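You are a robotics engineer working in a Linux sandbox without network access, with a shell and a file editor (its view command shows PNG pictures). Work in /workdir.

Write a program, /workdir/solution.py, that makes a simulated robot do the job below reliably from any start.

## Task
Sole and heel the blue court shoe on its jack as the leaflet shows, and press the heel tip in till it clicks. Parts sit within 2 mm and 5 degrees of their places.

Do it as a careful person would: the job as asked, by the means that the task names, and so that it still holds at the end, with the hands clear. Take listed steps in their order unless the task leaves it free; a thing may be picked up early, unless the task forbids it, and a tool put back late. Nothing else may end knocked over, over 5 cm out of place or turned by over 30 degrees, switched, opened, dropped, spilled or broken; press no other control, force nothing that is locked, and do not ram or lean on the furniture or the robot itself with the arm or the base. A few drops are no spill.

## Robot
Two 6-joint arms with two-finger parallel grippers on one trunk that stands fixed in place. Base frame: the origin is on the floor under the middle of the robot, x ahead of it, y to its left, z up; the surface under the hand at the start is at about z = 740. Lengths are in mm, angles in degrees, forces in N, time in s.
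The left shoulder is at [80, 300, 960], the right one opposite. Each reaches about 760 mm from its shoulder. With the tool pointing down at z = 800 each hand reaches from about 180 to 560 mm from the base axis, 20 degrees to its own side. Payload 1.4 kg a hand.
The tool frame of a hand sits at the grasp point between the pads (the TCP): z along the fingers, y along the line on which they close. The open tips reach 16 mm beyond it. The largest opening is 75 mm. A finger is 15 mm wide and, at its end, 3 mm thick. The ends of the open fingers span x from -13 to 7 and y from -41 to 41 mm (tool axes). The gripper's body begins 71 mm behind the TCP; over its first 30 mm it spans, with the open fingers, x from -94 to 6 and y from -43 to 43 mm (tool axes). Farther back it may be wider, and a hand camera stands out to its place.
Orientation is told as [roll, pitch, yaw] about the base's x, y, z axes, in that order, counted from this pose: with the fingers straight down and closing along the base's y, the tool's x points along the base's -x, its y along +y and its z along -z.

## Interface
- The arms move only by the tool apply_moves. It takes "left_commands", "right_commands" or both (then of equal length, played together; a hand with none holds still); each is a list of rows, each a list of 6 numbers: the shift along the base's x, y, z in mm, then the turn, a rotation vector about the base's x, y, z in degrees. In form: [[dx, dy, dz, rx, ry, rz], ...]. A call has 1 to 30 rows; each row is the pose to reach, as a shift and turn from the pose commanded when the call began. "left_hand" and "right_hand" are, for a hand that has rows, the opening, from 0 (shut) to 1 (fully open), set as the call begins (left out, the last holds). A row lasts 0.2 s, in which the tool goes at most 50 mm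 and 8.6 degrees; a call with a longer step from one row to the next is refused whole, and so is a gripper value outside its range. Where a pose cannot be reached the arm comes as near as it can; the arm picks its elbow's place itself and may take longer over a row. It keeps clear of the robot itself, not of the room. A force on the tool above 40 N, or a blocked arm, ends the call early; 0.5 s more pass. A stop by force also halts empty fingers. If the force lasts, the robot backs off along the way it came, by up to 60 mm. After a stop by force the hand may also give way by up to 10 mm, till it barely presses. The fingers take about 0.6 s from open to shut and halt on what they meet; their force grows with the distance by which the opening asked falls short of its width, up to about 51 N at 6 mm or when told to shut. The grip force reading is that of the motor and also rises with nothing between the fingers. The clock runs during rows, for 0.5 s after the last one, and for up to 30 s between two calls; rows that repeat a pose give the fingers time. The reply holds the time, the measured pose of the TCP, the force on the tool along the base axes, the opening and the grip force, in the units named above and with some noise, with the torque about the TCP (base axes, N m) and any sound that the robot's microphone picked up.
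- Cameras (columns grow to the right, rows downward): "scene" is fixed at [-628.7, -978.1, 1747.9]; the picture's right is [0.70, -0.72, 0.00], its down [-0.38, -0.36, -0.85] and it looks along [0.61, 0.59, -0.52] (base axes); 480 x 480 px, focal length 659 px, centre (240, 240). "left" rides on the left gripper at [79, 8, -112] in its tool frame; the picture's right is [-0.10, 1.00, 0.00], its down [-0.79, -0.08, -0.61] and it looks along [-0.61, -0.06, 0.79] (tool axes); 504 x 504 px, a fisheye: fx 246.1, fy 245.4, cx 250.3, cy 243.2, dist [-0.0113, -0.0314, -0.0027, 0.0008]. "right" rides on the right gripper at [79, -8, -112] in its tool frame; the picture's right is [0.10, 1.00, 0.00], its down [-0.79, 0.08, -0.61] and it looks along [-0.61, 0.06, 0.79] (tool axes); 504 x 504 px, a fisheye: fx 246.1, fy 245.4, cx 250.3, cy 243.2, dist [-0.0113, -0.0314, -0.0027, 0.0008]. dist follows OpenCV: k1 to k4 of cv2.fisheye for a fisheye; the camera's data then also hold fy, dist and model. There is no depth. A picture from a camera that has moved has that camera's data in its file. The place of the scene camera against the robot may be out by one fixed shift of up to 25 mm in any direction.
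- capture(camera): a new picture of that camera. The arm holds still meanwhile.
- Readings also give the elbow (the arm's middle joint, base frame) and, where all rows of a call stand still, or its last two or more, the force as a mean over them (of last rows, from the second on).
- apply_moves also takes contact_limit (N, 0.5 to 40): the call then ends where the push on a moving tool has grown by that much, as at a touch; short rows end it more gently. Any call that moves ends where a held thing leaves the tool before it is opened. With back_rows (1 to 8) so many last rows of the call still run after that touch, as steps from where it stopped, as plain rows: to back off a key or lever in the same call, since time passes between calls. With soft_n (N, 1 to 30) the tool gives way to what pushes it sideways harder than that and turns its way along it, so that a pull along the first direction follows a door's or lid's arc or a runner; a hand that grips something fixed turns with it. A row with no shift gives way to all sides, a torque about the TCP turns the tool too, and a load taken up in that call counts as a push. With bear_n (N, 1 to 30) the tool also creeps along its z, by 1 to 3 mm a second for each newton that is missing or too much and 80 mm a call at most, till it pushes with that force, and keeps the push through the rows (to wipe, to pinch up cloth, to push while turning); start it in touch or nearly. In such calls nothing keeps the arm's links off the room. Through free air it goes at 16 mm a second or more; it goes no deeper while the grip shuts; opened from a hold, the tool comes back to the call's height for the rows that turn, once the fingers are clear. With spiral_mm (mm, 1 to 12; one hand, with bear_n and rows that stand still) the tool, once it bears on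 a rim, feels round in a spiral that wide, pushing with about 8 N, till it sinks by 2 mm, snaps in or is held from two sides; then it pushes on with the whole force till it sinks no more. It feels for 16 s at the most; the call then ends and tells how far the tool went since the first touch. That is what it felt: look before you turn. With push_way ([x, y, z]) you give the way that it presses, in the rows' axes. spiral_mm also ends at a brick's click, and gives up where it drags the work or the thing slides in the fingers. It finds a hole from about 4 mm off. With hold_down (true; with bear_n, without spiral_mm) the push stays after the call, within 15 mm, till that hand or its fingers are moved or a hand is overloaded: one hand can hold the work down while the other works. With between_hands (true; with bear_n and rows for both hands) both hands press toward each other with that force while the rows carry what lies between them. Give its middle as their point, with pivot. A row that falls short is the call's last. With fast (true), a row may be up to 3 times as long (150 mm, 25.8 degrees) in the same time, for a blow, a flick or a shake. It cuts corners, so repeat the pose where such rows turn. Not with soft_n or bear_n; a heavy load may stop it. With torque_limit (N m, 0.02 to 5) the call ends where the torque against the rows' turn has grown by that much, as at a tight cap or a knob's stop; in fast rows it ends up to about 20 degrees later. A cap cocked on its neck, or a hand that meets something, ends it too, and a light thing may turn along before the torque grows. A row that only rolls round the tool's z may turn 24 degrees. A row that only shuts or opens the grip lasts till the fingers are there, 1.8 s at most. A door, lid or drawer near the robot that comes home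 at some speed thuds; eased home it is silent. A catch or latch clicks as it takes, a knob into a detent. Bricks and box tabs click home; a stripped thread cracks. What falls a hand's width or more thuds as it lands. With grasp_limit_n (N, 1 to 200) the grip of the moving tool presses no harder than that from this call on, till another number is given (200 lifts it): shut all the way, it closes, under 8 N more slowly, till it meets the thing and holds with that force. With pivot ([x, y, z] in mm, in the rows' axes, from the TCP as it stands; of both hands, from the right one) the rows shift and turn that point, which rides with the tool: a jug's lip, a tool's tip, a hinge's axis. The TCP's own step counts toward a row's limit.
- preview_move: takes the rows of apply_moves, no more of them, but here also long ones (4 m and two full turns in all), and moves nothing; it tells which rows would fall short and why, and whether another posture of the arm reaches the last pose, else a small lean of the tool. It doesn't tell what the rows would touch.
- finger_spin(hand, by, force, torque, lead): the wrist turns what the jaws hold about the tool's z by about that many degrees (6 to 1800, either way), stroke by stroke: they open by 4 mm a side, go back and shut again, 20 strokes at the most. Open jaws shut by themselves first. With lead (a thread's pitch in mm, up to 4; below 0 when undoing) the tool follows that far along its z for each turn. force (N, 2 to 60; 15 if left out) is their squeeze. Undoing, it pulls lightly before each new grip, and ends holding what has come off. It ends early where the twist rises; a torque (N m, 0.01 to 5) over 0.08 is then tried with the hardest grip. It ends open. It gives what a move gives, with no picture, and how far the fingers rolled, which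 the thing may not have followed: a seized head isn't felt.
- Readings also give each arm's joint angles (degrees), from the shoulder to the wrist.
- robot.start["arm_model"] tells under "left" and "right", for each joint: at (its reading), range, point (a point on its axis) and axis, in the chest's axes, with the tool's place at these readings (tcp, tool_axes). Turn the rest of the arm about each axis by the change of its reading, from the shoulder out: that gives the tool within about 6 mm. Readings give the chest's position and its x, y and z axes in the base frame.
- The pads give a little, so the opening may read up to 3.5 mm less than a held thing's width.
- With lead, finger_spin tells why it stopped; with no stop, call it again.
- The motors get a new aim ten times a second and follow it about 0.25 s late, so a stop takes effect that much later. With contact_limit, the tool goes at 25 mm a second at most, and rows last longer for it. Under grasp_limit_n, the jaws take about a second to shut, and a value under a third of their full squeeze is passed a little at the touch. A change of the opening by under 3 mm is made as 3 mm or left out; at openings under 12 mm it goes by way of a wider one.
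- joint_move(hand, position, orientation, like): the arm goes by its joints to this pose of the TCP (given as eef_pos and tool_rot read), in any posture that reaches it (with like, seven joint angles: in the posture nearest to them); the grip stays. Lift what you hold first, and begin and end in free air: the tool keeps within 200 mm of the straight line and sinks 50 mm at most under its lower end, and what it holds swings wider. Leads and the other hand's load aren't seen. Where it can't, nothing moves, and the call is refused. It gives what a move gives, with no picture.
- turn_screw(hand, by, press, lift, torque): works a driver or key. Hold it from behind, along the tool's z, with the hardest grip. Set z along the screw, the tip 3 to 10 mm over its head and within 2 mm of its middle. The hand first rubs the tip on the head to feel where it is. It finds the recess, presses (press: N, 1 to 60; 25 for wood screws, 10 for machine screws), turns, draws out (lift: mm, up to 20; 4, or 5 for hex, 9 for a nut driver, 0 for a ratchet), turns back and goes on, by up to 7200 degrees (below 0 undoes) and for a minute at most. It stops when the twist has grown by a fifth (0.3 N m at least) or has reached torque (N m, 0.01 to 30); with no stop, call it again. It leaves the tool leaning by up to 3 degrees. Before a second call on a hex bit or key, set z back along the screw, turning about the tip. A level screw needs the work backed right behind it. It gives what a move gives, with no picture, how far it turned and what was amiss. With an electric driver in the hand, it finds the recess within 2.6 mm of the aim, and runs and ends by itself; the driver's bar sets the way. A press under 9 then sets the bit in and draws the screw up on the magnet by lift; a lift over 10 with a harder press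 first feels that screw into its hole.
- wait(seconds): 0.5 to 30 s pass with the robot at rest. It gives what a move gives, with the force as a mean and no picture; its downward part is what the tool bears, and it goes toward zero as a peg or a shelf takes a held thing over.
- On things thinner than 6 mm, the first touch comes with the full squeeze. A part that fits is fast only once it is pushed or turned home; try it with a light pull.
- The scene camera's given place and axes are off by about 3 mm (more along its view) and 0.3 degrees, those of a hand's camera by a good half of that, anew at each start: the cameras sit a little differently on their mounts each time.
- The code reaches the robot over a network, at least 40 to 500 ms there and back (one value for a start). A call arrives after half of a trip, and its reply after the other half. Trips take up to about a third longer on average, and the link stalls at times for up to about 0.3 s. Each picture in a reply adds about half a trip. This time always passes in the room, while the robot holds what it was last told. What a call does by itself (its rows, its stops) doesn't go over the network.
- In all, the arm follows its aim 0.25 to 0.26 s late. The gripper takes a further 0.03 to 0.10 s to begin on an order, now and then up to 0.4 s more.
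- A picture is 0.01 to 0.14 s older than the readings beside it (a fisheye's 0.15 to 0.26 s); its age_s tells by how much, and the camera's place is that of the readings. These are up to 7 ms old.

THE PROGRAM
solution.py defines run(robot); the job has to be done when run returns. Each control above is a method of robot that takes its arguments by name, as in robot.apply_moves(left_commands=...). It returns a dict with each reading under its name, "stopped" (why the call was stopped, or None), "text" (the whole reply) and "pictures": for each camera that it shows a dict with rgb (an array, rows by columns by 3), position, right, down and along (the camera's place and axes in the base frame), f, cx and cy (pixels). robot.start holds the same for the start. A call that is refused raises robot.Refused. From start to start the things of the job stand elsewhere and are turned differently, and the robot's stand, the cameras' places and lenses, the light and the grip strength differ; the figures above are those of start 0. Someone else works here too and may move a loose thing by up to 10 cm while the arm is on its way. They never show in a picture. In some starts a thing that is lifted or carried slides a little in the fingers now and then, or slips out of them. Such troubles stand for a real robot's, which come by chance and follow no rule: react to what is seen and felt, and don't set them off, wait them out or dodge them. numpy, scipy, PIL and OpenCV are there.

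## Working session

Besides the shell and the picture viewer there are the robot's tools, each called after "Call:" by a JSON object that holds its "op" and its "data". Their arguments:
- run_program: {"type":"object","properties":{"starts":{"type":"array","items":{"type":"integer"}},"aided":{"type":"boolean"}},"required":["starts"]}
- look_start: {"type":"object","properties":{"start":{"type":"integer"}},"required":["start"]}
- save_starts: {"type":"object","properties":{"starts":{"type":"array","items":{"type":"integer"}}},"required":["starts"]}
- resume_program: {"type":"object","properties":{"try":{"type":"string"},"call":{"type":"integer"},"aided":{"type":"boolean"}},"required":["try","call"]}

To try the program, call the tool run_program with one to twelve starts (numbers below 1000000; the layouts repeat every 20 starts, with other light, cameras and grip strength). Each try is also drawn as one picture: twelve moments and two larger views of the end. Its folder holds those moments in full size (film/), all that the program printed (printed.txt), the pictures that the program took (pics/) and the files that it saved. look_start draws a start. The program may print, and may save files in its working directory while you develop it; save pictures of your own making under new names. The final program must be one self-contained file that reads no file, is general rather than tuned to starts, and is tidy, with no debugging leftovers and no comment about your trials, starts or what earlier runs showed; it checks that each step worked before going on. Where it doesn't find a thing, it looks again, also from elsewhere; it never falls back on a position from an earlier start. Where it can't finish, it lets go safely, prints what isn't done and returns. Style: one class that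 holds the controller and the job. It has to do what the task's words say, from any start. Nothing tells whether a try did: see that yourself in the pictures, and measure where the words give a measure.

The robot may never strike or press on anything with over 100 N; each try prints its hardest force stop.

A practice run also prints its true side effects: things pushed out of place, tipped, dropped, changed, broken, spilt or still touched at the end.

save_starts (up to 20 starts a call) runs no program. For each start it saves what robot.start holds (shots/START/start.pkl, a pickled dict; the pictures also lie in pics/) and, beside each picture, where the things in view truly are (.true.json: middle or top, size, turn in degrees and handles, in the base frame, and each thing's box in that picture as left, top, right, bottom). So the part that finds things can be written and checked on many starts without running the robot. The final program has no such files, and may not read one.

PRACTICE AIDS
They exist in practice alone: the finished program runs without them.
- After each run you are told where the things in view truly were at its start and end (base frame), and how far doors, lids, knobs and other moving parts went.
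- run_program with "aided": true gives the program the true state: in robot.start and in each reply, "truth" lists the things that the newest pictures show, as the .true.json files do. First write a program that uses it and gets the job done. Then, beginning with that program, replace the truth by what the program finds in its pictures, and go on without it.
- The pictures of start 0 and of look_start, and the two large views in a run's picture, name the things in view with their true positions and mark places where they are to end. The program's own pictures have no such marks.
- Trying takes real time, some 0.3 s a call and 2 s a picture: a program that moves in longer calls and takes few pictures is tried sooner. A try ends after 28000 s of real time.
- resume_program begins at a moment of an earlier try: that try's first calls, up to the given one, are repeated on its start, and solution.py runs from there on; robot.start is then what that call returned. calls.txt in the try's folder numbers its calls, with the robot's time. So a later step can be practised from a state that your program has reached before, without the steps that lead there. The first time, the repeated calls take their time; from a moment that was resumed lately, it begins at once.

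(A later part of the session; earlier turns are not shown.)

```bash
cd /workdir; cat src/e_a_state.py src/e_d_plan.py
```

```text
# ---------------------------------------------------------------- the controller and the job

ARM_ERRORS = np.array([  # what the readings do not show, as mean and spread; six numbers to a row
    [np.zeros(6), np.array([2, 2, 2, 2, 2, 2]) * DEG],  # the joints' zero points
    [np.array([0, .05, .07, .3, 1, 0]) * DEG, np.array([0, .05, .07, .3, .5, .3]) * DEG],  # their give under load
    [np.array([-.15, 0, 0, 0, 0, 0]) * DEG, np.array([.08, .05, .05, .05, .05, .05]) * DEG],  # their play
    [np.zeros(6), np.array([.07, .05, .06, .1, .12, .12]) * DEG],  # what changes from move to move
    [np.zeros(6), spread(4, .5)],  # the shoulder's place
    [np.zeros(6), spread(1.5, .2)]])  # the camera's seat
HOMES = {  # where to look first, against the shoe: middle and reach, and whether the thing lies about square
    'sole': ((-95, 140, -62), (80, 70), True), 'shank': ((-65, 210, -64), (80, 70), True),
    'cork': ((-160, -105, -85), (60, 60), True), 'tread': ((-30, -105, -85), (60, 60), True),
    'plate': ((-95, -195, -85), (60, 60), True), 'holder': ((-170, -195, -88), (60, 60), True),
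    'heel': ((-80, -200, -84), (170, 130), False), 'tip': ((-80, -200, -92), (170, 130), False)}
SUPPORTS = {  # heights of a part's origin when it lies level on its stand, the board or the bench
    'shank': (760,), 'sole': (757.5,), 'cork': (718.3, 708.6, 700.6), 'tread': (712.1, 702.1, 694.1), 'heel': (741.5, 733.5),
    'plate': (719.7, 709.7, 701.7), 'tip': (722.2,), 'holder': (722.2,)}
STANDS = {  # where the middle of each stand lies from those of the things on it
    'board': {'cork': (68, -40, 0), 'tread': (-62, -39, 0), 'plate': (1, 48, 0), 'holder': (78, 48, 0)},
    'rest': {'sole': (0, 24, 0), 'shank': (-40, -55, 0)}}
BOARD_SPOTS = ((-3, 40, 0), (74, -44, 0))
FRICTION = np.array([.15, 1, .45, .2, .25, .3]) * DEG  # how far a joint's aim must lead it to start it
DRAG = np.array([.15, .65, .45, .2, .25, .3]) * DEG  # and how far it stops short
STIFFNESS = np.array([80, 80, 80, 10, 10, 10]) * 1000  # N mm for each radian that a joint trails its aim
PATIENCE = 2000  # seconds after which nothing new is begun


class Cobbler:
    """Keeps a joint estimate of the arms' errors and the things' poses, and does the job with it."""

    def __init__(self, robot):
        self.robot, self.reply = robot, robot.start
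        self.random = np.random.default_rng(0)
        self.q = {hand: read_joints(hand, robot.start) for hand in SIDE}
        self.aim = dict(self.q)
        self.lag, self.bias = ({hand: np.zeros(6) for hand in SIDE} for _ in range(2))
        self.trust, self.adrift = dict.fromkeys(SIDE, 0), set(SIDE)
        self.opening = dict.fromkeys(SIDE, 75.)
        self.fixtures = {'bench': frame([450, 0, TABLE]), 'anything': frame([430, 0, 900]), 'trunk': np.eye(4),
                         'leaflet': frame([490, 0, TABLE]) @ turn(Y, 31)}
        self.poses, self.holder_of, self.homes = {}, {}, {}
        self.views, self.attempts, self.detours, self.done = [], [], [], []
        self.lens, self.width, self.clicked = prepare(robot.start['pictures']['left']), 0, False
        self.slots = {'left': np.arange(36), 'right': np.arange(36, 72)}
        self.slots.update({name: 72 + 6 * i + np.arange(6) for i, name in enumerate(MESH)})
        self.state, spreads = (np.r_[np.tile(ARM_ERRORS[:, k].ravel(), 2), np.zeros(6 * len(MESH))] for k in (0, 1))
        self.doubt = np.diag(spreads ** 2)

    # ------------------------------------------------------------ the estimate

    def errors(self, hand, q):
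        """How far the joints lie from these readings, the loads on them and the shoulder's true pose."""
        zero, give, play, wobble, stand, _ = self.state[self.slots[hand]].reshape(6, 6)
        load, shoulder = gravity_torques(*arm_chain(hand, q)), frame([60, 300 * SIDE[hand], 960])
        return zero + give * load + play * self.lag[hand] + wobble, load, shoulder @ screw(stand) @ inverse(shoulder)

    def tool(self, hand):
        """The true tool pose, and how its twist in the base frame depends on the state."""
        error, load, base = self.errors(hand, self.q[hand])
        T, points, axes = arm_chain(hand, self.q[hand] + error)
        joints, slope = joint_twists(points, axes), np.zeros((6, len(self.state)))
        slope[:, self.slots[hand][:30]] = np.c_[joints, joints * load, joints * self.lag[hand], joints, adjoint(frame(points[0]))]
        return base @ T, slope

    def eye(self, hand):
        T, slope = self.tool(hand)
        seat = self.slots[hand][30:]
        T = T @ CAMERA[hand] @ screw(self.state[seat])
        slope[:, seat] = adjoint(T)
        return T, slope

    def locate(self, name):
        if name in SIDE:
            return self.tool(name)
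        T, slope = self.tool(self.holder_of[name]) if name in self.holder_of else (np.eye(4), np.zeros((6, len(self.state))))
        T = T @ self.poses[name]
        slope[:, self.slots[name]] = adjoint(T)
        return T, slope

    def pose(self, name):
        return self.locate(name)[0]

    def middle(self, name):
        return carry(self.pose(name), MESH[name].middle)

    def relation(self, origin, name):
        """A thing's pose in a frame (given with its slope), and the slope of its own twist."""
        T, slope = self.locate(name)
        return inverse(origin[0]) @ T, adjoint(inverse(T)) @ (slope - origin[1])

    def absorb(self, relation, pose, curvature, pull=np.zeros(6)):
        """Kalman update with a measurement of a relative pose."""
        total = np.zeros(len(self.state))
        for _ in range(3):
            T, slope = relation()
            gain = self.doubt @ slope.T @ np.linalg.inv(np.eye(6) + curvature @ slope @ self.doubt @ slope.T)
            step = gain @ (pull + curvature @ (twist_of(inverse(T) @ pose) + slope @ total)) - total
            total += step
            self.state[:72] += step[:72]
            for name in self.poses:
                self.poses[name] = self.poses[name] @ screw(step[self.slots[name]])
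        self.doubt -= gain @ curvature @ slope @ self.doubt
        self.doubt = (self.doubt + self.doubt.T) / 2

    def loosen(self, name, shift, degrees):
        """Allow for a thing having moved by about so much along and about its own axes."""
        self.doubt[np.ix_(self.slots[name], self.slots[name])] += doubt_about(name, np.eye(4), shift, degrees)

    def put(self, name, pose, doubt):
        i = self.slots[name]
        self.poses[name] = pose
        self.holder_of.pop(name, None)
        self.doubt[i] = self.doubt[:, i] = 0
        self.doubt[np.ix_(i, i)] = doubt

    def hand_over(self, name, hand):
        """From now on the thing rides with this hand, or (None) with the bench."""
        origin = self.tool(hand) if hand else (np.eye(4), 0)
        self.poses[name], slope = self.relation(origin, name)
        self.holder_of.pop(name, None)
        if hand:
            self.holder_of[name] = hand
        change = np.eye(len(self.state))
        change[self.slots[name]] = slope
        self.doubt = change @ self.doubt @ change.T

    def expect(self, name, pose, shift, degrees, origin=None):
        """Take in that a thing lies about so, in the base frame or in that of another thing."""
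        self.absorb(lambda: self.relation(self.locate(origin) if origin else (np.eye(4), 0), name), pose,
                    np.linalg.inv(doubt_about(name, pose, shift, degrees)))

    def note(self, reply):
        """Take in the readings after a move."""
        self.reply = reply
        self.clicked |= 'tip' in self.holder_of and any(sound in str(reply.get('heard')) for sound in ('snap', 'click'))
        for hand in SIDE:
            q, wobble = read_joints(hand, reply), self.slots[hand][18:24]
            way = np.abs(q - self.q[hand]).max()
            kept = np.exp(-way / .3) * (.8 if way > .06 * DEG else 1)
            self.q[hand], self.opening[hand] = q, reply[hand + '_opening']
            self.lag[hand] = np.tanh(2 * (self.aim[hand] - q) / FRICTION)
            self.state[wobble] *= kept
            self.doubt[wobble] *= kept
            self.doubt[:, wobble] *= kept
            self.doubt[wobble, wobble] += (1 - kept ** 2) * ARM_ERRORS[3, 1] ** 2
        for name in self.holder_of:
            self.loosen(name, .08, .15)

    # ------------------------------------------------------------ seeing

    def stage(self, view, hand, tool=None):
        """Tell a view where its camera is (or would be, at that tool pose) and what may stand in its way."""
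        tools = {h: tool if h == hand and tool is not None else self.pose(h) for h in SIDE}
        view.pose = tools[hand] @ CAMERA[hand] @ screw(self.state[self.slots[hand][30:]])
        to_eye = inverse(view.pose)
        view.solids = {name: carry(to_eye @ self.pose(name), MESH[name].triangles) for name in self.poses}
        view.solids.update({h: carry(to_eye @ tools[h], finger_mesh(self.opening[h]).triangles) for h in SIDE})
        if 'shoe' in self.poses:
            corners = carry(to_eye @ self.fixtures['leaflet'], [(0, -215, 0), (0, 215, 0), (0, 215, 310), (0, -215, 310)])
            view.solids['leaflet'] = corners[[(0, 1, 2), (0, 2, 3)], :]
        centres, radii = arm_balls(OTHER[hand], self.true_joints(OTHER[hand]), hand_balls(OTHER[hand]))
        view.balls = np.c_[carry(to_eye, centres), radii]

    def observe(self, view, hand, name, loose=False):
        """Fit a thing where it is expected in a new picture, or near there if it is loose. A poor fit is not used."""
        T, slope = self.relation(self.eye(hand), name)
        pose, floor = view.pose @ T, doubt_about(name, np.eye(4), .12, 25 / size_of(name))
        depth = carry(T, MESH[name].middle) @ T[:3, :3] * .5 / size_of(name)
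        floor[:3, :3] += np.outer(depth, depth)
        doubt = slope @ self.doubt @ slope.T + floor
        fit = search(view, name, pose, doubt, self.random, 2)
        gain, per_degree, per_mm = (.26, 0, 0) if self.holder_of.get(name) == OTHER[hand] else (.09, .012, .022)
        for shift, degrees in ((1, 2), (3, 7)):
            if loose and fit.points > 12 and fit.quality + gain < .97:
                again = search(view, name, pose, doubt + doubt_about(name, np.eye(4), shift, degrees), self.random, 2)
                jump = inverse(pose) @ again.pose
                nearer = (carry(jump, MESH[name].middle) - MESH[name].middle) @ unit(depth)
                better = fit.quality + gain + min(.25, per_degree * np.linalg.norm(rotation_vector(jump)) + per_mm * abs(nearer))
                if again.quality > max(.55, better) and again.points > .7 * fit.points:
                    fit = again
                    self.loosen(name, shift, degrees)
        fit.good = fit.points > 12 and fit.quality > .5
        if fit.good:
            self.trust_fit(view, hand, name, fit, floor)
        return fit

    def trust_fit(self, view, hand, name, fit, floor):
        soften = np.linalg.inv(np.eye(6) + fit.curvature @ floor)
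        self.absorb(lambda: self.relation(self.eye(hand), name), inverse(view.pose) @ fit.pose, soften @ fit.curvature, soften @ fit.pull)
        self.stage(view, hand)

    def observe_fingers(self, view, hand):
        """Learn how the camera sits from where it shows its own fingers."""
        self.stage(view, hand)
        T, slope = self.relation(self.eye(hand), hand)
        fit = refine([view], hand, finger_mesh(self.opening[hand]), view.pose @ T, slope @ self.doubt @ slope.T, (4, 3, 2, 1.5, 1))
        if fit.quality > .5:
            self.trust_fit(view, hand, hand, fit, np.diag(spread(.25, .2) ** 2))

    def judge(self, views, name, pose):
        """Fit a guess to the pictures. It is marked down if it sinks into something or sits in an unlikely way."""
        fit = weigh(views, name, pose)
        points = carry(fit.pose, MESH[name].points)
        gaps = {other: box_distance(other, self.pose(other), np.r_[[carry(fit.pose, core_of(name))], points])
                for other in self.poses if other != name}
        sunk = -min([points[:, 2].min() - TABLE] + [gap.min() + 2 for gap in gaps.values()])
        fit.score -= .02 * max(0, sunk - 3) + .3 * any(gap[0] < -.9 for other, gap in gaps.items() if other in PARTS)
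        if name in self.holder_of:
            fit.score -= .06 * (np.linalg.norm(rotation_vector(inverse(self.pose(name)) @ fit.pose)) > 60)
        elif name != 'shoe':
            perched = points[:, 2].min() > SEAT_HEIGHT - 20 and np.linalg.norm(self.pose('shoe')[:3, 3] - fit.pose[:3, 3]) > 15
            fit.score -= .08 * perched + .04 * (np.linalg.norm(stance_turns(name, fit.pose), axis=1).min() > 10 * DEG)
        fit.rank = (fit.score - .35) * fit.points ** .4
        return fit

    def identify(self, name, spots, square=False, hints=()):
        """The best fit of a thing near one of these spots, each given with the pictures that show it best."""
        guesses = [(score - .02 * k - .04 * j, pose, views[:4]) for j, (spot, views) in enumerate(spots) for k, (score, pose) in
                   enumerate(anneal(views[:3], name, spot, trial_turns(name, square, self.random), self.random)[:6])]
        guesses = sorted(guesses, key=lambda guess: -guess[0])[:4 if square else 10]
        fits = [self.judge(views, name, pose) for _, pose, views in guesses] + [self.judge(spots[0][1], name, T) for T in hints]
        for kind, count in (('laid', 3), ('shaken', 1)) if square else (('laid', 10), ('shaken', 4), ('turned', 1), ('shaken', 1)):
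            fits.sort(key=lambda fit: -fit.rank)
            for k, fit in enumerate(fits[:count]):
                tried = [self.judge(fit.views, name, T) for T in variants(name, fit.pose, kind, self.random)]
                fits[k] = max([fit] + tried, key=lambda fit: fit.rank)
        return max(fits, key=lambda fit: fit.rank, default=None)

    def detect(self, views, name, middle, reach, square=False, blanks=()):
        """The best fit of a thing anywhere round this middle, on the bench or on the shoe, but not at the blanks."""
        for view, other in product(views, set(self.poses) - set(self.holder_of)):
            view.solids[other] = carry(inverse(view.pose) @ self.poses[other], MESH[other].triangles)
        x, y = (np.arange(-r, r + 1, 3.) for r in reach)
        grid = middle + np.stack(np.broadcast_arrays(x[:, None], y, 0), -1)
        if 'shoe' in self.poses:
            along, across, _ = carry(inverse(self.pose('shoe')), grid.reshape(-1, 3)).T.reshape(3, len(x), -1)
            over = (np.abs(across) < 42) & (np.abs(along + 92) < 122)
            grid[over, 2] = SEAT_HEIGHT + 16 + arch(along[over])
        free = grid[..., 0] > 0
        for other in set(self.poses) - {name, 'shoe', *self.done}:
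            free &= box_distance(other, self.pose(other), grid) > 5
        spots = [spot for spot in blobs(views, name, grid, free) if all(np.linalg.norm(spot[0] - blank) > 25 for blank in blanks)]
        return self.identify(name, spots[:4], square)

    def true_joints(self, hand):
        return arm_joints(hand, self.pose(hand))

    # ------------------------------------------------------------ choosing hands and grips

    def finger_gaps(self, name, pose, grips):
        """For grips on a part at this pose, how far the open fingers stay from the floors and from other things."""
        points, others = carry(pose @ grips.poses, finger_points(grips.widths + 11)), set(BOXES) - {name, *FLOORS}
        floor, middle = self.distance(points, FLOORS).min(-1), MESH[name].middle
        if np.linalg.norm(carry(pose, middle) - carry(self.pose('shoe'), middle)) < 15:
            floor, others = np.minimum(floor, np.ptp(FACES[name]) - GRIPS[name][0]), others - {'shoe', *self.done}
        return floor, self.distance(points, others).min(-1)

    def repeats(self, hand, T):
        """How often the hand has already tried about each of these tool poses with the part at hand."""
        return sum(((np.linalg.norm(T[:, :3, 3] - old[:3, 3], axis=1) < 20) & ((T * old)[:, :3, :3].sum((1, 2)) > 2.95)
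                    for tried, old in self.attempts if tried == hand), np.zeros(len(T)))

    def grip_costs(self, hand, name, grips, pose, lift, slack=0):
        """What it costs to hold a part by each grip at this pose and above it; infinite where the hand cannot."""
        T = pose @ grips.poses
        q = arm_joints(hand, np.array([T, frame(lift * rise(T)) @ T]))
        room, repeats, costs = self.room(hand, q).min(0), self.repeats(hand, T), np.full(len(T), np.inf)
        i = np.flatnonzero((room > 2.5 - slack) & (rise(T)[:, 2] > .6) & (T[:, 2, 2] < 0) & (repeats < 4))
        if len(i):
            body = self.free_space(*arm_balls(hand, q[:, i], hand_balls(hand))).min(0)
            floor, other = self.finger_gaps(name, pose, Record(poses=grips.poses[i], widths=grips.widths[i]))
            wants = (2 - room[i] / 6, 2 - body / 9, 2 - other / 2, np.minimum(2, 1 - floor / 2), 2 - q[0, i, 2] / .55, 4 * T[i, 2, 1])
            possible = (body > 5 - slack) & (other > .5 - slack) & (floor > 2 - GRIPS[name][0] - slack)
            costs[i] = np.where(possible, sum(np.maximum(0, want) ** 2 for want in wants[:-1]) + wants[-1] ** 2, np.inf)
        return costs + 4 * repeats ** 2

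    def stops(self, name):
        """Places to put a part down for a new grip: the thing that it then sits on (None: a stand), its pose there, a cost."""
        spins, points = turn(Z, np.arange(0, 360, 30)), MESH[name].points
        if name == 'tip':
            stops = [('holder', spin, 12) for spin in spins if 'holder' in self.poses]
            stances, cost = turn(Y, STANCES[name][1]) @ spins[::3], 30
        else:
            stops = [(None, self.homes[name], 12)] if name in self.homes else []
            stances, cost = [] if name in BENT else [np.eye(4)], 12
        for spot, spin, stance in product(BOARD_SPOTS, spins, stances):
            lying = frame([*-carry(stance, core_of(name))[:2], -carry(stance, points)[:, 2].min()]) @ stance
            T = self.fixtures['board'] @ frame(spot) @ spin @ lying
            if self.distance(carry(T, points[::5]) + 5 * Z, set(BOXES) - {name}).min() > 4:
                stops.append((None, T, cost))
        return stops

    def targets(self, name):
        """Where a part can be brought, each with the cost of going on from there: first its place, then the stops."""
        grips = HOLDS[name]
        place = Record(base='shoe', seat=np.eye(4), pose=self.pose('shoe'), lift=GUIDES[name][1][0] + 15, cost=0)
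        final = {hand: grips.costs + self.grip_costs(hand, name, grips, place.pose, place.lift) for hand in SIDE}
        targets = [place]
        for base, seat, cost in self.stops(name):
            pose = self.pose(base) @ seat if base else seat
            cost += 6 * self.detours.count(base) ** 2
            cost += min((final[hand] + self.grip_costs(hand, name, grips, pose, 45)).min() for hand in SIDE)
            targets += [Record(base=base, seat=seat, pose=pose, lift=40, cost=cost)] if np.isfinite(cost) else []
        return targets

    def onward(self, hand, name, grips, targets, slack=0):
        """The cost of getting a part to the shoe, for each target and each grip."""
        return np.array([target.cost + self.grip_costs(hand, name, grips, target.pose, target.lift, slack) for target in targets])

    def meeting(self, name, giver, grip, width, onward):
        """How the other hand can best take over a part that is held so: the cost, the part's pose and the new grip."""
        taker, grips, draw, n = OTHER[giver], HOLDS[name], self.random.uniform, 5000
        theirs = inverse(grip) @ grips.poses @ frame(np.outer([0, -12, -25], Z))[:, None]
        apart = np.minimum(finger_distance(carry(theirs, finger_points(grips.widths + 5, 9)), width + 5),
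                           finger_distance(carry(inverse(theirs), finger_points(width + 5, 9)), grips.widths[:, None] + 5)).min((0, 2))
        costs = np.where(apart > 4, 15 + onward + grips.costs + np.maximum(0, 2 - apart / 5) ** 2, np.inf)
        chosen = np.argsort(costs)[:16]
        over = self.pose('shoe')[:3, 3] * [1, .3, 0]
        T = (frame(over + draw([-190, -150, 830], [-40, 150, 1040], (n, 3))) @ turn(Z, draw(-180, 180, n))
             @ turn(Y, draw(-130, 60, n)) @ turn(X, draw(-12, 12, n)) @ DOWN)
        backs = frame(np.outer([0, -50], Z))
        room = self.room(taker, arm_joints(taker, T[:, None] @ backs)).min(1)
        good = np.flatnonzero(room > 5)
        good = good[self.free_space(*self.arm(taker, T[good])) > 25]
        poses = T[good, None] @ inverse(grips.poses[chosen])
        room = np.minimum(room[good, None], self.room(giver, arm_joints(giver, (poses @ grip)[..., None, :, :] @ backs)).min(-1))
        total = np.where(room > 5, costs[chosen] + np.maximum(0, 2.5 - room / 10) ** 2 + (T[good, None, 2, 3] - 830) / 100, np.inf)
        for i, j in np.transpose(np.unravel_index(np.argsort(total, None)[:200], total.shape)):
            if np.isfinite(total[i, j]):
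                tools = {taker: T[good[i]], giver: poses[i, j] @ grip}
                bodies = {hand: arm_balls(hand, arm_joints(hand, tools[hand]), hand_balls(hand)) for hand in SIDE}
                if (min(arm_gap(self.arm(hand, tools[hand]), bodies[OTHER[hand]]) for hand in SIDE) > 20
                        and self.free_space(*self.arm(giver, tools[giver] @ backs)).min() > 25):
                    return total[i, j], poses[i, j], chosen[j]
        return np.inf, None, None

    def choose_pick(self, name):
        """The hand and the number of the grip with which a lying part gets to the shoe most easily."""
        grips, targets = HOLDS[name], self.targets(name)
        now = {hand: grips.costs + self.grip_costs(hand, name, grips, self.pose(name), 45) for hand in SIDE}
        later = {hand: self.onward(hand, name, grips, targets).min(0) for hand in SIDE}
        options = [((now[hand] + later[hand]).min(), hand, (now[hand] + later[hand]).argmin()) for hand in SIDE]
        if min(options)[0] > 40:
            for hand in SIDE:
                order = np.argsort(now[hand])[:np.isfinite(now[hand]).sum()]
                for k in [order[n * (n + 1) // 2] for n in range(11) if n * (n + 1) // 2 < len(order)]:
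                    cost = self.meeting(name, hand, grips.poses[k], grips.widths[k], later[OTHER[hand]])[0]
                    options.append((now[hand][k] + min(cost, 150), hand, k))
        cost, hand, k = min(options)
        if np.isinf(cost):
            raise RuntimeError('no hand can take the %s' % name)
        return hand, k
```

```bash
cd /workdir; cat /tmp/q2.py /tmp/a1.py /tmp/a5.py tr.sh; for s in 76 77 72; do grep -E "REPLY" runs/021_start$s/trace.txt | cut -c1-200; done; grep -l leant runs/021_*/trace.txt
```

```text
import sys; sys.path.insert(0,'/workdir')
from replay import *
f=open(f'/workdir/runs/{sys.argv[1]}/log.pk','rb'); L=[]
while True:
    try: L.append(pickle.load(f))
    except EOFError: break
for i in map(int,sys.argv[2:]):
    n,k,o,t=L[i]; print(i,n,{a:(np.array(b).round(1) if 'commands' in a else b) for a,b in k.items()}); print(o['text'])
import sys; sys.path.insert(0,'/workdir')
from mkconf import *
run=sys.argv[1]; ns=[int(x) for x in sys.argv[2:]]; O=entries(run,ns)
st=sorted(int(x[5:-3]) for x in os.listdir(f'/workdir/runs/{run}') if x.startswith('state'))
for n in ns:
    c=loadstate(run,max(s for s in st if s<=n)); o=O[n]
    for h in SIDE:
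        c.q[h]=read_joints(h,o); c.opening[h]=o[h+'_opening']
    for h in SIDE:
        T,p,_=arm_chain(h,c.true_joints(h)); print(n,h,'q',np.round(c.q[h]/DEG),'pts',np.round(p[1:5]).tolist(),'tcp',np.round(T[:3,3]))
        b=c.arm(h); print('   free',{k:int((box_distance(k,T_,b[0][-6:])-b[1][-6:]).min()) for k,T_ in c.fixtures.items()})
    print('gap',arm_gap(c.arm('left'),c.arm('right')))
import sys; sys.path.insert(0,'/workdir')
from mkconf import *
for run in sorted(os.listdir('runs')):
    if not run.startswith(('018','019')): continue
    ns=[int(l.split()[0]) for l in open(f'runs/{run}/trace.txt') if 'the arm would mee' in l or 'leant' in l]
    if not ns: continue
    O=entries(run,ns); st=sorted(int(x[5:-3]) for x in os.listdir(f'/workdir/runs/{run}') if x.startswith('state'))
    for n in ns[:8]:
        c=loadstate(run,max(s for s in st if s<=n)); o=O[n]; c.holder_of={}
        for h in SIDE: c.q[h]=read_joints(h,o); c.opening[h]=o[h+'_opening']
        A,B=(arm_balls(h,c.q[h],c.riding(h)) for h in SIDE)
        d=np.linalg.norm(A[0][:,None]-B[0],axis=2)-A[1][:,None]-B[1]; i,j=np.unravel_index(d.argmin(),d.shape); N=len(d)
        nm=lambda i: i if i<21 else 'finger' if i<N-9 else ['elbow','f0','f1','f2','f3','wrist','knuckle','m0','m1'][i-N+9]
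        t=[l for l in o['text'].split('\n') if 'reach' in l or 'leant' in l][0]
        print(run,n,'gap read %.0f'%d.min(),nm(i),nm(j),'true %.0f'%arm_gap(c.arm('left'),c.arm('right')),'free',[int(c.free_space(*(x[...,-9:,:] if x.ndim>1 else x[-9:] for x in c.arm(h)))) for h in SIDE],t[:5],t[t.find('would'):][:60])
#!/bin/bash
# tr.sh RUN from to [grep -v pattern]
awk -v a=$2 -v b=$3 '$1>=a && $1<=b' runs/$1/trace.txt | grep -vE "${4:-XXXX}" | sed -E 's/ [a-z]{3}! [0-9.]+\/[0-9]+//g; s/ \| in / in /; s/\.0 / /g; s/\.0\]/]/g; s/-0([] ])/0\1/g; s/  +/ /g' | cut -c1-170
342   REPLY ['left hand out of reach, approached as far as the arm can: row 6 (row 6: the arm would meet']
416   REPLY ['stopped in row 3 (left hand): the arm was blocked; the commanded pose is now the measured ']
487   REPLY ['stopped in row 1 (left hand): the arm was blocked; the commanded pose is now the measured ']
498   REPLY ['left hand out of reach, approached as far as the arm can: row 7 (row 7: the arm would meet']
525   REPLY ['left hand out of reach, approached as far as the arm can: row 2 (row 2: the arm would meet']
526   REPLY ['left hand out of reach, approached as far as the arm can: row 2 (row 2: the arm would meet']
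527   REPLY ['left hand out of reach, approached as far as the arm can: row 1 (row 1: the arm would meet']
528   REPLY ['left hand out of reach, approached as far as the arm can: row 1 (row 1: the arm would meet']
529   REPLY ['left hand out of reach, approached as far as the arm can: row 1 (row 1: the arm would meet']
530   REPLY ['left hand out of reach, approached as far as the arm can: row 1 (row 1: the arm would meet']
532   REPLY ['left hand out of reach, approached as far as the arm can: row 1 (row 1: the arm would meet']
597   REPLY ['stopped in row 9 (left hand): the force on the tool passed its limit at 40 N (the readings']
386   REPLY ['left hand out of reach, approached as far as the arm can: row 15 (row 15: the arm would me']
397   REPLY ['left hand out of reach, approached as far as the arm can: row 18 (row 18: the arm would me']
476   REPLY ['stopped in row 3 (left hand): the arm was blocked; the commanded pose is now the measured ']
812   REPLY ['stopped in row 3 (left hand): the arm was blocked; the commanded pose is now the measured ']
824   REPLY ['left hand out of reach, approached as far as the arm can: row 12 (row 12: the arm would me']
832   REPLY ['right hand out of reach, approached as far as the arm can: row 9 (row 9: the arm would mee']
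841   REPLY ['right hand out of reach, approached as far as the arm can: row 14 (row 14: the arm would m']
227   REPLY ['stopped in row 5 (right hand): the held thing left the tool; the commanded pose is now the']
253   REPLY ['stopped in row 6 (right hand): the held thing left the tool; the commanded pose is now the']
437   REPLY ['left hand out of reach, approached as far as the arm can: row 18 (row 18: the arm would me']
593   REPLY ['heard: snap']
```

```bash
cd /workdir; python3 /tmp/q2.py 021_start76 342 498 525 416 | cut -c1-700; python3 /tmp/a1.py 021_start76 342 498 525 416; python3 /tmp/a1.py 021_start77 386 397 824 832 841;  python3 /tmp/a1.py 021_start72 437
```

```text
342 apply_moves {'left_commands': array([[-13.3, -16.5, -10.4,   2. ,  -2.9,  -6.2],
       [-27.2, -32.6, -20.5,   3.9,  -5.8, -12.4],
       [-41.8, -48.2, -30.4,   5.8,  -8.8, -18.7],
       [-57.1, -63.3, -40. ,   7.7, -11.8, -24.9],
       [-73.2, -77.9, -49.3,   9.4, -14.8, -31.1],
       [-89.9, -92. , -58.3,  11.2, -17.9, -37.3],
       [-89.9, -92. , -58.3,  11.2, -17.9, -37.3]]), 'left_hand': 1.0}
clock: 540.8
left_eef_pos: [350.5, -175.1, 852.6]
left_tool_rot: [-4.5, -27.6, -50.1]
left_wrist_force: [-2.0, 0.6, -0.5]
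left_ft_torque: [-0.01, 0.01, 0.02]
left_opening: 75.0
left_finger_force: 0.0
left_joint angles: [57.7, 53.7, 0.0, 57.2, 41.2, 89.0, 6.7]
left_elbow: [184.1, 102.9, 1115.8]
left hand out of reach, approached as far as the arm can: row 6 (row 6: the arm would meet the other arm; short by 20.0 mm and 6.0 degrees)
right_eef_pos: [348.9, -295.7, 965.5]
right_tool_rot: [-1.0, -18.5, 1.4]
right_wrist_force: [0.4, 0.5, -0.2]
right_ft_torque: [0.03, 0.0, 0.02]
right_opening: 74.9
right_finger_force: 0.1
right_joint angles: [1.4, -3.8, 0.0, 111.2, 54.1, 91.0, 0.0]
right_elbow: [62.9, -300.0, 1223.1]
left joints allow a turn about the tool's z of: [0.0, -110.0]
chest position: [0.2, 0.2, 960.0]
chest axes: [[1.0, 0.0, 0.0], [0.0, 1.0, 0.0], [0.0, 0.0, 1.0]]
498 apply_moves {'left_commands': array([[ -12.8,  -30.3,  -13.2,   -0.2,   -0.1,   -3.6],
       [ -27.9,  -59.9,  -26.6,   -0.5,   -0.1,   -7.3],
       [ -45.3,  -88.5,  -40.1,   -0.8,   -0.1,  -10.9],
       [ -65. , -115.8,  -53.7,   -1. ,   -0.2,  -14.6],
       [ -86.8, -141.8,  -67.5,   -1.3,   -0.2,  -18.2],
       [-110.6, -166.3,  -81.4,   -1.5,   -0.1,  -21.8],
       [-136.4, -189.1,  -95.3,   -1.8,   -0.1,  -25.5],
       [-163.8, -210. , -109.4,   -2.1,   -0.1,  -29.1],
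       [-163.8, -210. , -109.4,   -2.1,   -0.1,  -29.1]])}
clock: 837.3
left_eef_pos: [384.3, -149.2, 865.8]
left_tool_rot: [0.9, -26.7, -20.3]
left_wrist_force: [-0.2, 1.8, 0.6]
left_ft_torque: [0.03, 0.02, 0.04]
left_opening: 33.6
left_finger_force: 56.3
left_joint angles: [56.6, 59.4, 0.0, 42.5, 56.5, 106.2, 33.4]
left_elbow: [195.9, 93.9, 1093.9]
left hand out of reach, approached as far as the arm can: row 7 (row 7: the arm would meet the other arm; short by 36.0 mm and 4.0 degrees)
right_eef_pos: [352.5, -297.1, 977.4]
right_tool_rot: [-0.7, -20.0, 1.6]
right_wrist_force: [2.5, -0.3, 0.8]
right_ft_torque: [0.03, 0.03, -0.04]
right_opening: 75.0
right_finger_force: 0.0
right_joint angles: [0.9, -4.5, 0.0, 109.4, 55.1, 90.5, -0.6]
right_elbow: [59.1, -300.0, 1223.1]
left joints allow a turn about the tool's z of: [0.0, -80.0]
chest position: [0.2, 0.2, 960.0]
chest axes: [[1.0, 0.0, 0.0], [0.0, 1.0, 0.0], [0.0, 0.0, 1.0]]
stops so far: 2
525 apply_moves {'left_commands': array([[-14.2,   6.7, -31.9,   2.8,   5.5,  -0.3],
       [-30.1,  14.6, -61.6,   5.5,  11. ,  -0.6],
       [-30.1,  14.6, -61.6,   5.5,  11. ,  -0.6],
       [-30.1,  14.6, -61.6,   5.5,  11. ,  -0.6]])}
clock: 886.4
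left_eef_pos: [503.9, 14.2, 911.4]
left_tool_rot: [1.3, -25.0, 1.4]
left_wrist_force: [0.6, 0.6, 5.4]
left_ft_torque: [-0.01, -0.07, -0.02]
left_opening: 33.6
left_finger_force: 55.9
left_joint angles: [35.1, 52.8, 0.0, 44.1, 63.4, 105.6, 34.0]
left_elbow: [248.1, 168.2, 1120.0]
left hand out of reach, approached as far as the arm can: row 2 (row 2: the arm would meet the other arm; short by 26.0 mm and 5.0 degrees)
right_eef_pos: [508.9, -65.8, 948.7]
right_tool_rot: [-3.5, -60.0, 99.9]
right_wrist_force: [-2.0, 0.5, -0.4]
right_ft_torque: [-0.03, -0.01, 0.03]
right_opening: 75.0
right_finger_force: 0.0
right_joint angles: [13.7, 44.2, 0.0, 61.3, 61.1, 30.9, -76.5]
right_elbow: [258.0, -252.0, 1148.9]
left joints allow a turn about the tool's z of: [0.0, -80.0]
chest position: [0.1, 0.2, 960.0]
chest axes: [[1.0, 0.0, 0.0001], [0.0, 1.0, 0.0], [-0.0001, 0.0, 1.0]]
stops so far: 2
416 apply_moves {'left_commands': array([[-16.5,   9.5, -11.3,   2.1,   4.2,   0.1],
       [-16.5,   9.5, -11.3,   2.1,   4.2,   0.1],
       [-16.5,   9.5, -11.3,   2.1,   4.2,   0.1]])}
clock: 680.3
left_eef_pos: [503.4, 9.5, 912.9]
left_tool_rot: [-0.2, -36.3, 0.6]
left_wrist_force: [0.6, -0.8, 1.9]
left_mean force: [0.58, -1.71, 25.78]
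left_ft_torque: [-0.01, -0.02, 0.04]
left_opening: 33.6
left_finger_force: 55.6
left_joint angles: [37.4, 40.3, 0.0, 69.1, 40.5, 111.3, 32.2]
left_elbow: [211.1, 184.1, 1161.1]
right_eef_pos: [537.9, -54.5, 880.3]
right_tool_rot: [30.7, 28.9, -47.4]
right_wrist_force: [-0.3, -0.4, 0.1]
right_mean force: [-0.73, -0.02, 0.11]
right_ft_torque: [0.0, 0.04, 0.01]
right_opening: 75.0
right_finger_force: 0.0
right_joint angles: [12.5, 53.9, 0.0, 63.7, 45.1, 52.0, 74.0]
right_elbow: [287.8, -248.9, 1116.0]
left joints allow a turn about the tool's z of: [150.0, -80.0]
chest position: [0.2, 0.2, 960.0]
chest axes: [[1.0, 0.0, 0.0], [0.0, 1.0, 0.0], [0.0, 0.0, 1.0]]
stops so far: 1
stopped in row 3 (left hand): the arm was blocked; the commanded pose is now the measured one
342 left q [-58.  54.  57.  41.   1.  -7.] pts [[71.0, 283.0, 960.0], [187.0, 102.0, 1113.0], [321.0, -109.0, 1078.0], [338.0, -135.0, 1011.0]] tcp [ 347. -166.  842.]
   free {'bench': 231, 'trunk': 127, 'leaflet': 275, 'rest': 277, 'board': 213}
342 right q [  1.  -4. 111.  54.   1.   0.] pts [[80.0, -300.0, 960.0], [50.0, -300.0, 1222.0], [302.0, -299.0, 1207.0], [326.0, -299.0, 1137.0]] tcp [ 339. -298.  966.]
   free {'bench': 337, 'trunk': 186, 'leaflet': 337, 'rest': 484, 'board': 357}
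gap 23.14872406979056
498 left q [-57.  59.  43.  57. -16. -33.] pts [[71.0, 283.0, 960.0], [199.0, 93.0, 1091.0], [339.0, -117.0, 1095.0], [352.0, -136.0, 1025.0]] tcp [ 379. -140.  855.]
   free {'bench': 245, 'trunk': 137, 'leaflet': 266, 'rest': 288, 'board': 227}
498 right q [  1.  -4. 109.  55.   0.  -1.] pts [[80.0, -300.0, 960.0], [47.0, -300.0, 1222.0], [299.0, -302.0, 1218.0], [325.0, -302.0, 1149.0]] tcp [ 343. -300.  978.]
   free {'bench': 339, 'trunk': 190, 'leaflet': 346, 'rest': 493, 'board': 369}
gap 20.202078528169935
525 left q [-35.  53.  44.  63. -16. -34.] pts [[76.0, 289.0, 960.0], [249.0, 169.0, 1119.0], [455.0, 25.0, 1147.0], [473.0, 13.0, 1076.0]] tcp [495.  19. 906.]
   free {'bench': 190, 'trunk': 231, 'leaflet': 170, 'rest': 262, 'board': 292}
525 right q [ 14.  44.  61.  61. -59. -77.] pts [[79.0, -295.0, 960.0], [249.0, -256.0, 1159.0], [494.0, -198.0, 1141.0], [510.0, -194.0, 1069.0]] tcp [500. -71. 950.]
   free {'bench': 149, 'trunk': 260, 'leaflet': 129, 'rest': 375, 'board': 280}
gap 30.222561569519
416 left q [-37.  40.  69.  41. -21. -32.] pts [[76.0, 288.0, 960.0], [213.0, 184.0, 1160.0], [413.0, 33.0, 1133.0], [441.0, 13.0, 1067.0]] tcp [496.  16. 904.]
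   free {'bench': 228, 'trunk': 208, 'leaflet': 203, 'rest': 247, 'board': 283}
416 right q [ 13.  54.  64.  45. -38.  74.] pts [[80.0, -296.0, 960.0], [281.0, -253.0, 1125.0], [518.0, -202.0, 1054.0], [539.0, -197.0, 983.0]] tcp [529. -59. 881.]
   free {'bench': 121, 'trunk': 264, 'leaflet': 63, 'rest': 334, 'board': 195}
gap 40.87464884932641
386 left q [-57.  60.  45.  51.  14.  16.] pts [[71.0, 283.0, 960.0], [196.0, 92.0, 1093.0], [334.0, -118.0, 1081.0], [348.0, -141.0, 1012.0]] tcp [ 342. -171.  842.]
   free {'bench': 231, 'trunk': 131, 'leaflet': 266, 'rest': 298, 'board': 215}
386 right q [  0.  -6. 113.  54.   2.   0.] pts [[80.0, -300.0, 960.0], [47.0, -300.0, 1222.0], [299.0, -300.0, 1207.0], [323.0, -300.0, 1137.0]] tcp [ 337. -299.  966.]
   free {'bench': 340, 'trunk': 184, 'leaflet': 343, 'rest': 502, 'board': 358}
gap 14.814311552184435
397 left q [-57.  58.  49.  49.  12.  25.] pts [[71.0, 283.0, 960.0], [193.0, 95.0, 1099.0], [329.0, -116.0, 1076.0], [343.0, -138.0, 1007.0]] tcp [ 346. -162.  836.]
   free {'bench': 226, 'trunk': 128, 'leaflet': 268, 'rest': 293, 'board': 210}
397 right q [  1.  -5. 113.  53.   3.   1.] pts [[80.0, -300.0, 960.0], [50.0, -300.0, 1222.0], [301.0, -297.0, 1205.0], [326.0, -297.0, 1135.0]] tcp [ 339. -298.  963.]
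   free {'bench': 338, 'trunk': 184, 'leaflet': 339, 'rest': 498, 'board': 355}
gap 17.808020963444214
824 left q [-59.  58.  48.  47.  -1.  -4.] pts [[70.0, 283.0, 960.0], [187.0, 92.0, 1100.0], [318.0, -123.0, 1082.0], [333.0, -147.0, 1013.0]] tcp [ 349. -166.  843.]
   free {'bench': 233, 'trunk': 122, 'leaflet': 283, 'rest': 305, 'board': 217}
824 right q [ -1.  -6. 111.  55.   2.  -1.] pts [[80.0, -301.0, 960.0], [43.0, -300.0, 1221.0], [296.0, -307.0, 1216.0], [321.0, -308.0, 1147.0]] tcp [ 338. -307.  976.]
   free {'bench': 347, 'trunk': 188, 'leaflet': 353, 'rest': 514, 'board': 370}
gap 21.13246114862509
832 left q [-59.  58.  48.  47.  -1.  -4.] pts [[70.0, 283.0, 960.0], [187.0, 92.0, 1101.0], [319.0, -122.0, 1083.0], [334.0, -147.0, 1015.0]] tcp [ 352. -167.  845.]
   free {'bench': 234, 'trunk': 123, 'leaflet': 283, 'rest': 306, 'board': 219}
832 right q [ -2.  -5. 112.  53.   1.  -1.] pts [[80.0, -301.0, 960.0], [49.0, -300.0, 1222.0], [301.0, -309.0, 1211.0], [328.0, -310.0, 1142.0]] tcp [ 347. -306.  971.]
   free {'bench': 341, 'trunk': 187, 'leaflet': 346, 'rest': 512, 'board': 365}
gap 24.39368477406836
841 left q [-59.  58.  48.  47.  -1.  -4.] pts [[70.0, 283.0, 960.0], [187.0, 92.0, 1100.0], [319.0, -122.0, 1082.0], [334.0, -147.0, 1014.0]] tcp [ 352. -166.  844.]
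   free {'bench': 233, 'trunk': 123, 'leaflet': 282, 'rest': 305, 'board': 218}
841 right q [ -1.  -3. 111.  53.   1.   4.] pts [[80.0, -301.0, 960.0], [59.0, -300.0, 1223.0], [311.0, -308.0, 1204.0], [335.0, -308.0, 1134.0]] tcp [ 348. -301.  963.]
   free {'bench': 333, 'trunk': 187, 'leaflet': 335, 'rest': 506, 'board': 357}
gap 20.933173945678178
437 left q [-60.  56.  51.  60.  15.  53.] pts [[70.0, 283.0, 960.0], [181.0, 94.0, 1108.0], [309.0, -123.0, 1088.0], [316.0, -136.0, 1016.0]] tcp [ 310. -149.  845.]
   free {'bench': 235, 'trunk': 120, 'leaflet': 231, 'rest': 289, 'board': 219}
437 right q [ -0.  -7. 114.  52.  -2.   1.] pts [[80.0, -300.0, 960.0], [49.0, -300.0, 1222.0], [300.0, -298.0, 1207.0], [325.0, -298.0, 1137.0]] tcp [ 338. -298.  966.]
   free {'bench': 265, 'trunk': 185, 'leaflet': 278, 'rest': 491, 'board': 356}
gap 20.173200419739295
```

```bash
cd /workdir; cat src/a_geometry.py src/d_b_grips.py
```

```text
from contextlib import suppress
from functools import partial
from itertools import product
from types import SimpleNamespace as Record

import cv2
import numpy as np
from scipy import ndimage
from scipy.spatial.transform import Rotation

DEG = np.pi / 180
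X, Y, Z = np.eye(3)


# ---------------------------------------------------------------- rigid poses (4 x 4, also in stacks)

def unit(v):
    return v / (np.linalg.norm(v, axis=-1, keepdims=True) + 1e-12)


def skew(v):
    return np.cross(np.eye(3), np.asarray(v, float)[..., None, :])


def frame(position=(0, 0, 0), axes=np.eye(3)):
    position, axes = np.asarray(position, float), np.asarray(axes, float)
    T = np.zeros(np.broadcast_shapes(position.shape[:-1], axes.shape[:-2]) + (4, 4))
    T[..., :3, :3], T[..., :3, 3], T[..., 3, 3] = axes, position, 1
    return T


def turn(axis, degrees):
    a, K = np.asarray(degrees, float)[..., None, None] * DEG, skew(axis)
    return frame(axes=np.eye(3) + np.sin(a) * K + (1 - np.cos(a)) * K @ K)


def inverse(T):
    R = np.swapaxes(T[..., :3, :3], -1, -2)
    return frame(-(R @ T[..., :3, 3:])[..., 0], R)


def carry(T, points):
    points = np.asarray(points, float)
    moved = np.atleast_2d(points) @ np.swapaxes(T[..., :3, :3], -1, -2) + T[..., None, :3, 3]
    return moved[..., 0, :] if points.ndim == 1 else moved


def screw(twist):
    """The pose that a twist (shift, then rotation vector) leads to."""
    K, a = skew(twist[3:]), np.linalg.norm(twist[3:]) + 1e-9
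    b, c = .5 * np.sinc(a / 2 / np.pi) ** 2, 1 / 6 - a * a / 120
    return frame((np.eye(3) + b * K + c * K @ K) @ twist[:3], np.eye(3) + np.sinc(a / np.pi) * K + b * K @ K)


def adjoint(T):
    R = T[:3, :3]
    return np.block([[R, skew(T[:3, 3]) @ R], [np.zeros((3, 3)), R]])


def rotation_vector(T):
    return Rotation.from_matrix(T[..., :3, :3]).as_rotvec() / DEG


def twist_of(T):
    return np.r_[T[:3, 3], rotation_vector(T) * DEG]


def tilt(T):
    return np.arccos(np.clip(T[..., 2, 2], -1, 1)) / DEG


def heading(T):
    return np.arctan2(T[..., 1, 0] - T[..., 0, 1], T[..., 0, 0] + T[..., 1, 1]) / DEG


def spread(shift, degrees):
    return np.r_[np.broadcast_to(shift, 3), np.broadcast_to(degrees, 3) * DEG]


# ---------------------------------------------------------------- the arms

SIDE = {'left': 1, 'right': -1}
OTHER = {'left': 'right', 'right': 'left'}
DOWN = turn(Y, 180)
LINKS = np.array([20, 264, 252.24, 74])
ELBOW_BEND = 13.76 * DEG
FLANGE = np.array([44, 0, 166.3])
JOINT_LOW = np.array([-100, -60, 30, -85, -82, -114]) * DEG
JOINT_HIGH = np.array([100, 112, 163, 86, 82, 114]) * DEG
JOINT_SPARE = np.array([9, 5, 11, 1.5, 5, 3.5]) * DEG  # how far a move may go beyond these limits of a plan


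def arm_chain(hand, q):
    """Tool pose, a point on each joint's axis and the axes, for joint angles q."""
    q1, q2, q3, q4, q5, q6 = np.moveaxis(q, -1, 0)
    swing = turn(Z, q1 / DEG)
    out, across = swing[..., :3, 0], swing[..., :3, 1]
    points = [np.array([60, 300 * SIDE[hand], 960]) + 0 * out]
    for length, a in zip(LINKS, (np.pi / 2 + 0 * q1, q2, q2 + q3 - ELBOW_BEND, q2 + q3 + q4)):
        points.append(points[-1] + length * (np.sin(a)[..., None] * out + np.cos(a)[..., None] * Z))
    wrist = swing @ turn(Y, (q2 + q3 + q4) / DEG - 180)
    T = wrist @ turn(X, -q5 / DEG) @ turn(Z, -q6 / DEG) @ DOWN
    T[..., :3, 3] = points[-1] + T[..., :3, :3] @ FLANGE
    axes = [Z + 0 * out, across, across, across, -wrist[..., :3, 0], T[..., :3, 2]]
    return T, np.stack(points + points[-1:], -2), np.stack(axes, -2)


def arm_joints(hand, T):
    """Joint angles for tool poses; a pose out of reach gets a nearly straight elbow."""
    w = T[..., :3, 3] - T[..., :3, :3] @ FLANGE - [60, 300 * SIDE[hand], 960]
    q1 = np.arctan2(w[..., 1], w[..., 0])
    M = turn(Z, -q1 / DEG) @ T @ DOWN
    pitch = np.arctan2(M[..., 0, 2], M[..., 2, 2]) + np.pi
    r = np.hypot(w[..., 0], w[..., 1]) - LINKS[0] - LINKS[3] * np.sin(pitch)
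    z = w[..., 2] - LINKS[3] * np.cos(pitch)
    a, b = LINKS[1:3]
    bend = np.arccos(np.clip((r * r + z * z - a * a - b * b) / (2 * a * b), -1, .995))
    q2 = np.arctan2(r, z) - np.arctan2(b * np.sin(bend), a + b * np.cos(bend))
    q3 = bend + ELBOW_BEND
    q5, q6 = np.arcsin(np.clip(M[..., 1, 2], -1, 1)), np.arctan2(-M[..., 1, 0], M[..., 1, 1])
    return np.stack([q1, q2, q3, pitch - q2 - q3, q5, q6], -1)


def joint_room(q):
    return np.minimum(q - JOINT_LOW, JOINT_HIGH - q).min(-1) / DEG


def joint_twists(points, axes):
    return np.c_[np.cross(points, axes), axes].T


def gravity_torques(T, points, axes):
    masses = ((points[1:3].mean(0), 1.4, 1), (points[2:4].mean(0), 1, 2), (points[4], .5, 3),
              (carry(T, [-44, 0, -110]), 1, 5))
    return sum((np.cross(c - points, -9.81e-3 * m * Z) * axes).sum(1) * (np.arange(6) <= k) for c, m, k in masses)


def read_joints(hand, reply):
    """Joint angles that agree best with both the joint and the position readings."""
    s = -SIDE[hand]
    q = (np.delete(reply[hand + '_joint angles'], 2) - [0, 0, 0, 0, 90, 0]) * [s, 1, 1, 1, s, s] * DEG
    T, points, axes = arm_chain(hand, q)
    J = np.cross(axes, T[:3, 3] - points).T
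    return q + J.T @ np.linalg.solve(J @ J.T + 5000 * np.eye(3), reply[hand + '_eef_pos'] - T[:3, 3])


# ---------------------------------------------------------------- ways to hold the parts

ROUND = ((-7, 0, 0), (0, 90, 2))
GRIPS = {  # how far the fingertips reach past the near face and the leeway in that; x, heading and cost of edges to grip
    'shank': (4.5, 1.5, ((-25, 0, 0), (-55, 6.5, 1), (-70, 2.5, 1), (-90, -3.4, 3))), 'cork': (5, 1.6, ((-149, -3, 0), (-172, -4, 8))),
    'sole': (6.3, 1.7, ((-73, 1, 1), (-64, 2.5, 0), (-52, 6, 0), (-20, 0, 4))), 'tread': (3.7, 1, ((-154, -3, 0), (-177, -5, 8))),
    'heel': (9, 2.5, ROUND), 'plate': (3.4, .8, ROUND), 'tip': (5.5, 1.3, ROUND)}
GUIDES = {  # the points of a part that must meet the post or the pins, and the lifts at which they do
    'shank': ([(0, 0), PINS[2, :2]], (41.8, 8.7)), 'cork': (PINS[:2, :2], (11.3,)),
    'sole': ([(0, 0), PINS[0, :2]], (39.3, 8.8)), 'tread': (PINS[:2, :2], (4.8,)), 'heel': ([(-12, 0), (12, 0)], (35.3,)),
    'plate': ([(-12, 0), (12, 0)], (3.5,)), 'tip': ([(-8, 0), (8, 0)], (12,))}


def pointing(lean, band):
    """A tool pose that leans so, with the lowest band of its fingers centred on the origin and reaching down to it."""
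    corners, usual = np.array([(6, 0, -11.4), (6.2, 0, REACH), (-5.4, 0, REACH), (-29.6, 0, -11.4)]), np.clip(lean, -45, 90)
    T = turn(Y, -usual) @ DOWN
    x, _, z = carry(T, np.linspace(corners[:-1], corners[1:], 60).reshape(-1, 3)).T
    low = x[z < z.min() + band]
    return turn(Y, usual - lean) @ frame([-(low.min() + low.max()) / 2, 0, -z.min()]) @ T


def grips_of(name):
    """Tool poses in a part's frame that pinch it by its edges, with the width between the fingers and a cost."""
    (depth, _, places), body, grips = GRIPS[name], hand_balls('left'), []
    leans = np.r_[-85:-45:10, -45:20:5, 20:65:2.5, 65:91:5, 100:131:10]
    for (x, edges, cost), under, flip, lean in product(places, (0, 1), (0, 180), leans):
        slope = np.arctan2(arch(x - 1) - arch(x + 1), 2) / DEG
        site = frame([x, 0, FACES[name][1 - under] + arch(x)]) @ turn(Y, slope) @ turn(Z, edges + flip) @ turn(X, 180 * under)
        T = site @ frame(-depth * Z) @ pointing(lean, 2.5)
        u, v, w = carry(inverse(T), MESH[name].points).T
        across = v[(w < REACH) & (u < 6.2) & (u > -5.4 - .88 * (REACH - w))]
        if np.ptp(across) < 64 and (box_distance(name, np.eye(4), carry(T, body[:, :3])) > body[:, 3] + 4).all():
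            grips.append((T @ frame(Y * (across.min() + across.max()) / 2), np.ptp(across), cost + ((lean - 5) / 25) ** 2))
    return Record(**dict(zip(('poses', 'widths', 'costs'), map(np.array, zip(*grips)))))


def rise(T):
    """The steepest way up in the plane of the fingers."""
    return unit(Z - T[..., 2, 1, None] * T[..., :3, 1])


def guide_points(name):
    points = ring(np.array(GUIDES[name][0], float), FACES[name][0] - TIP_PIN[1] * (name == 'tip'))
    return points + np.outer(arch(points[:, 0]), Z)


HOLDS = {name: grips_of(name) for name in PARTS}
```

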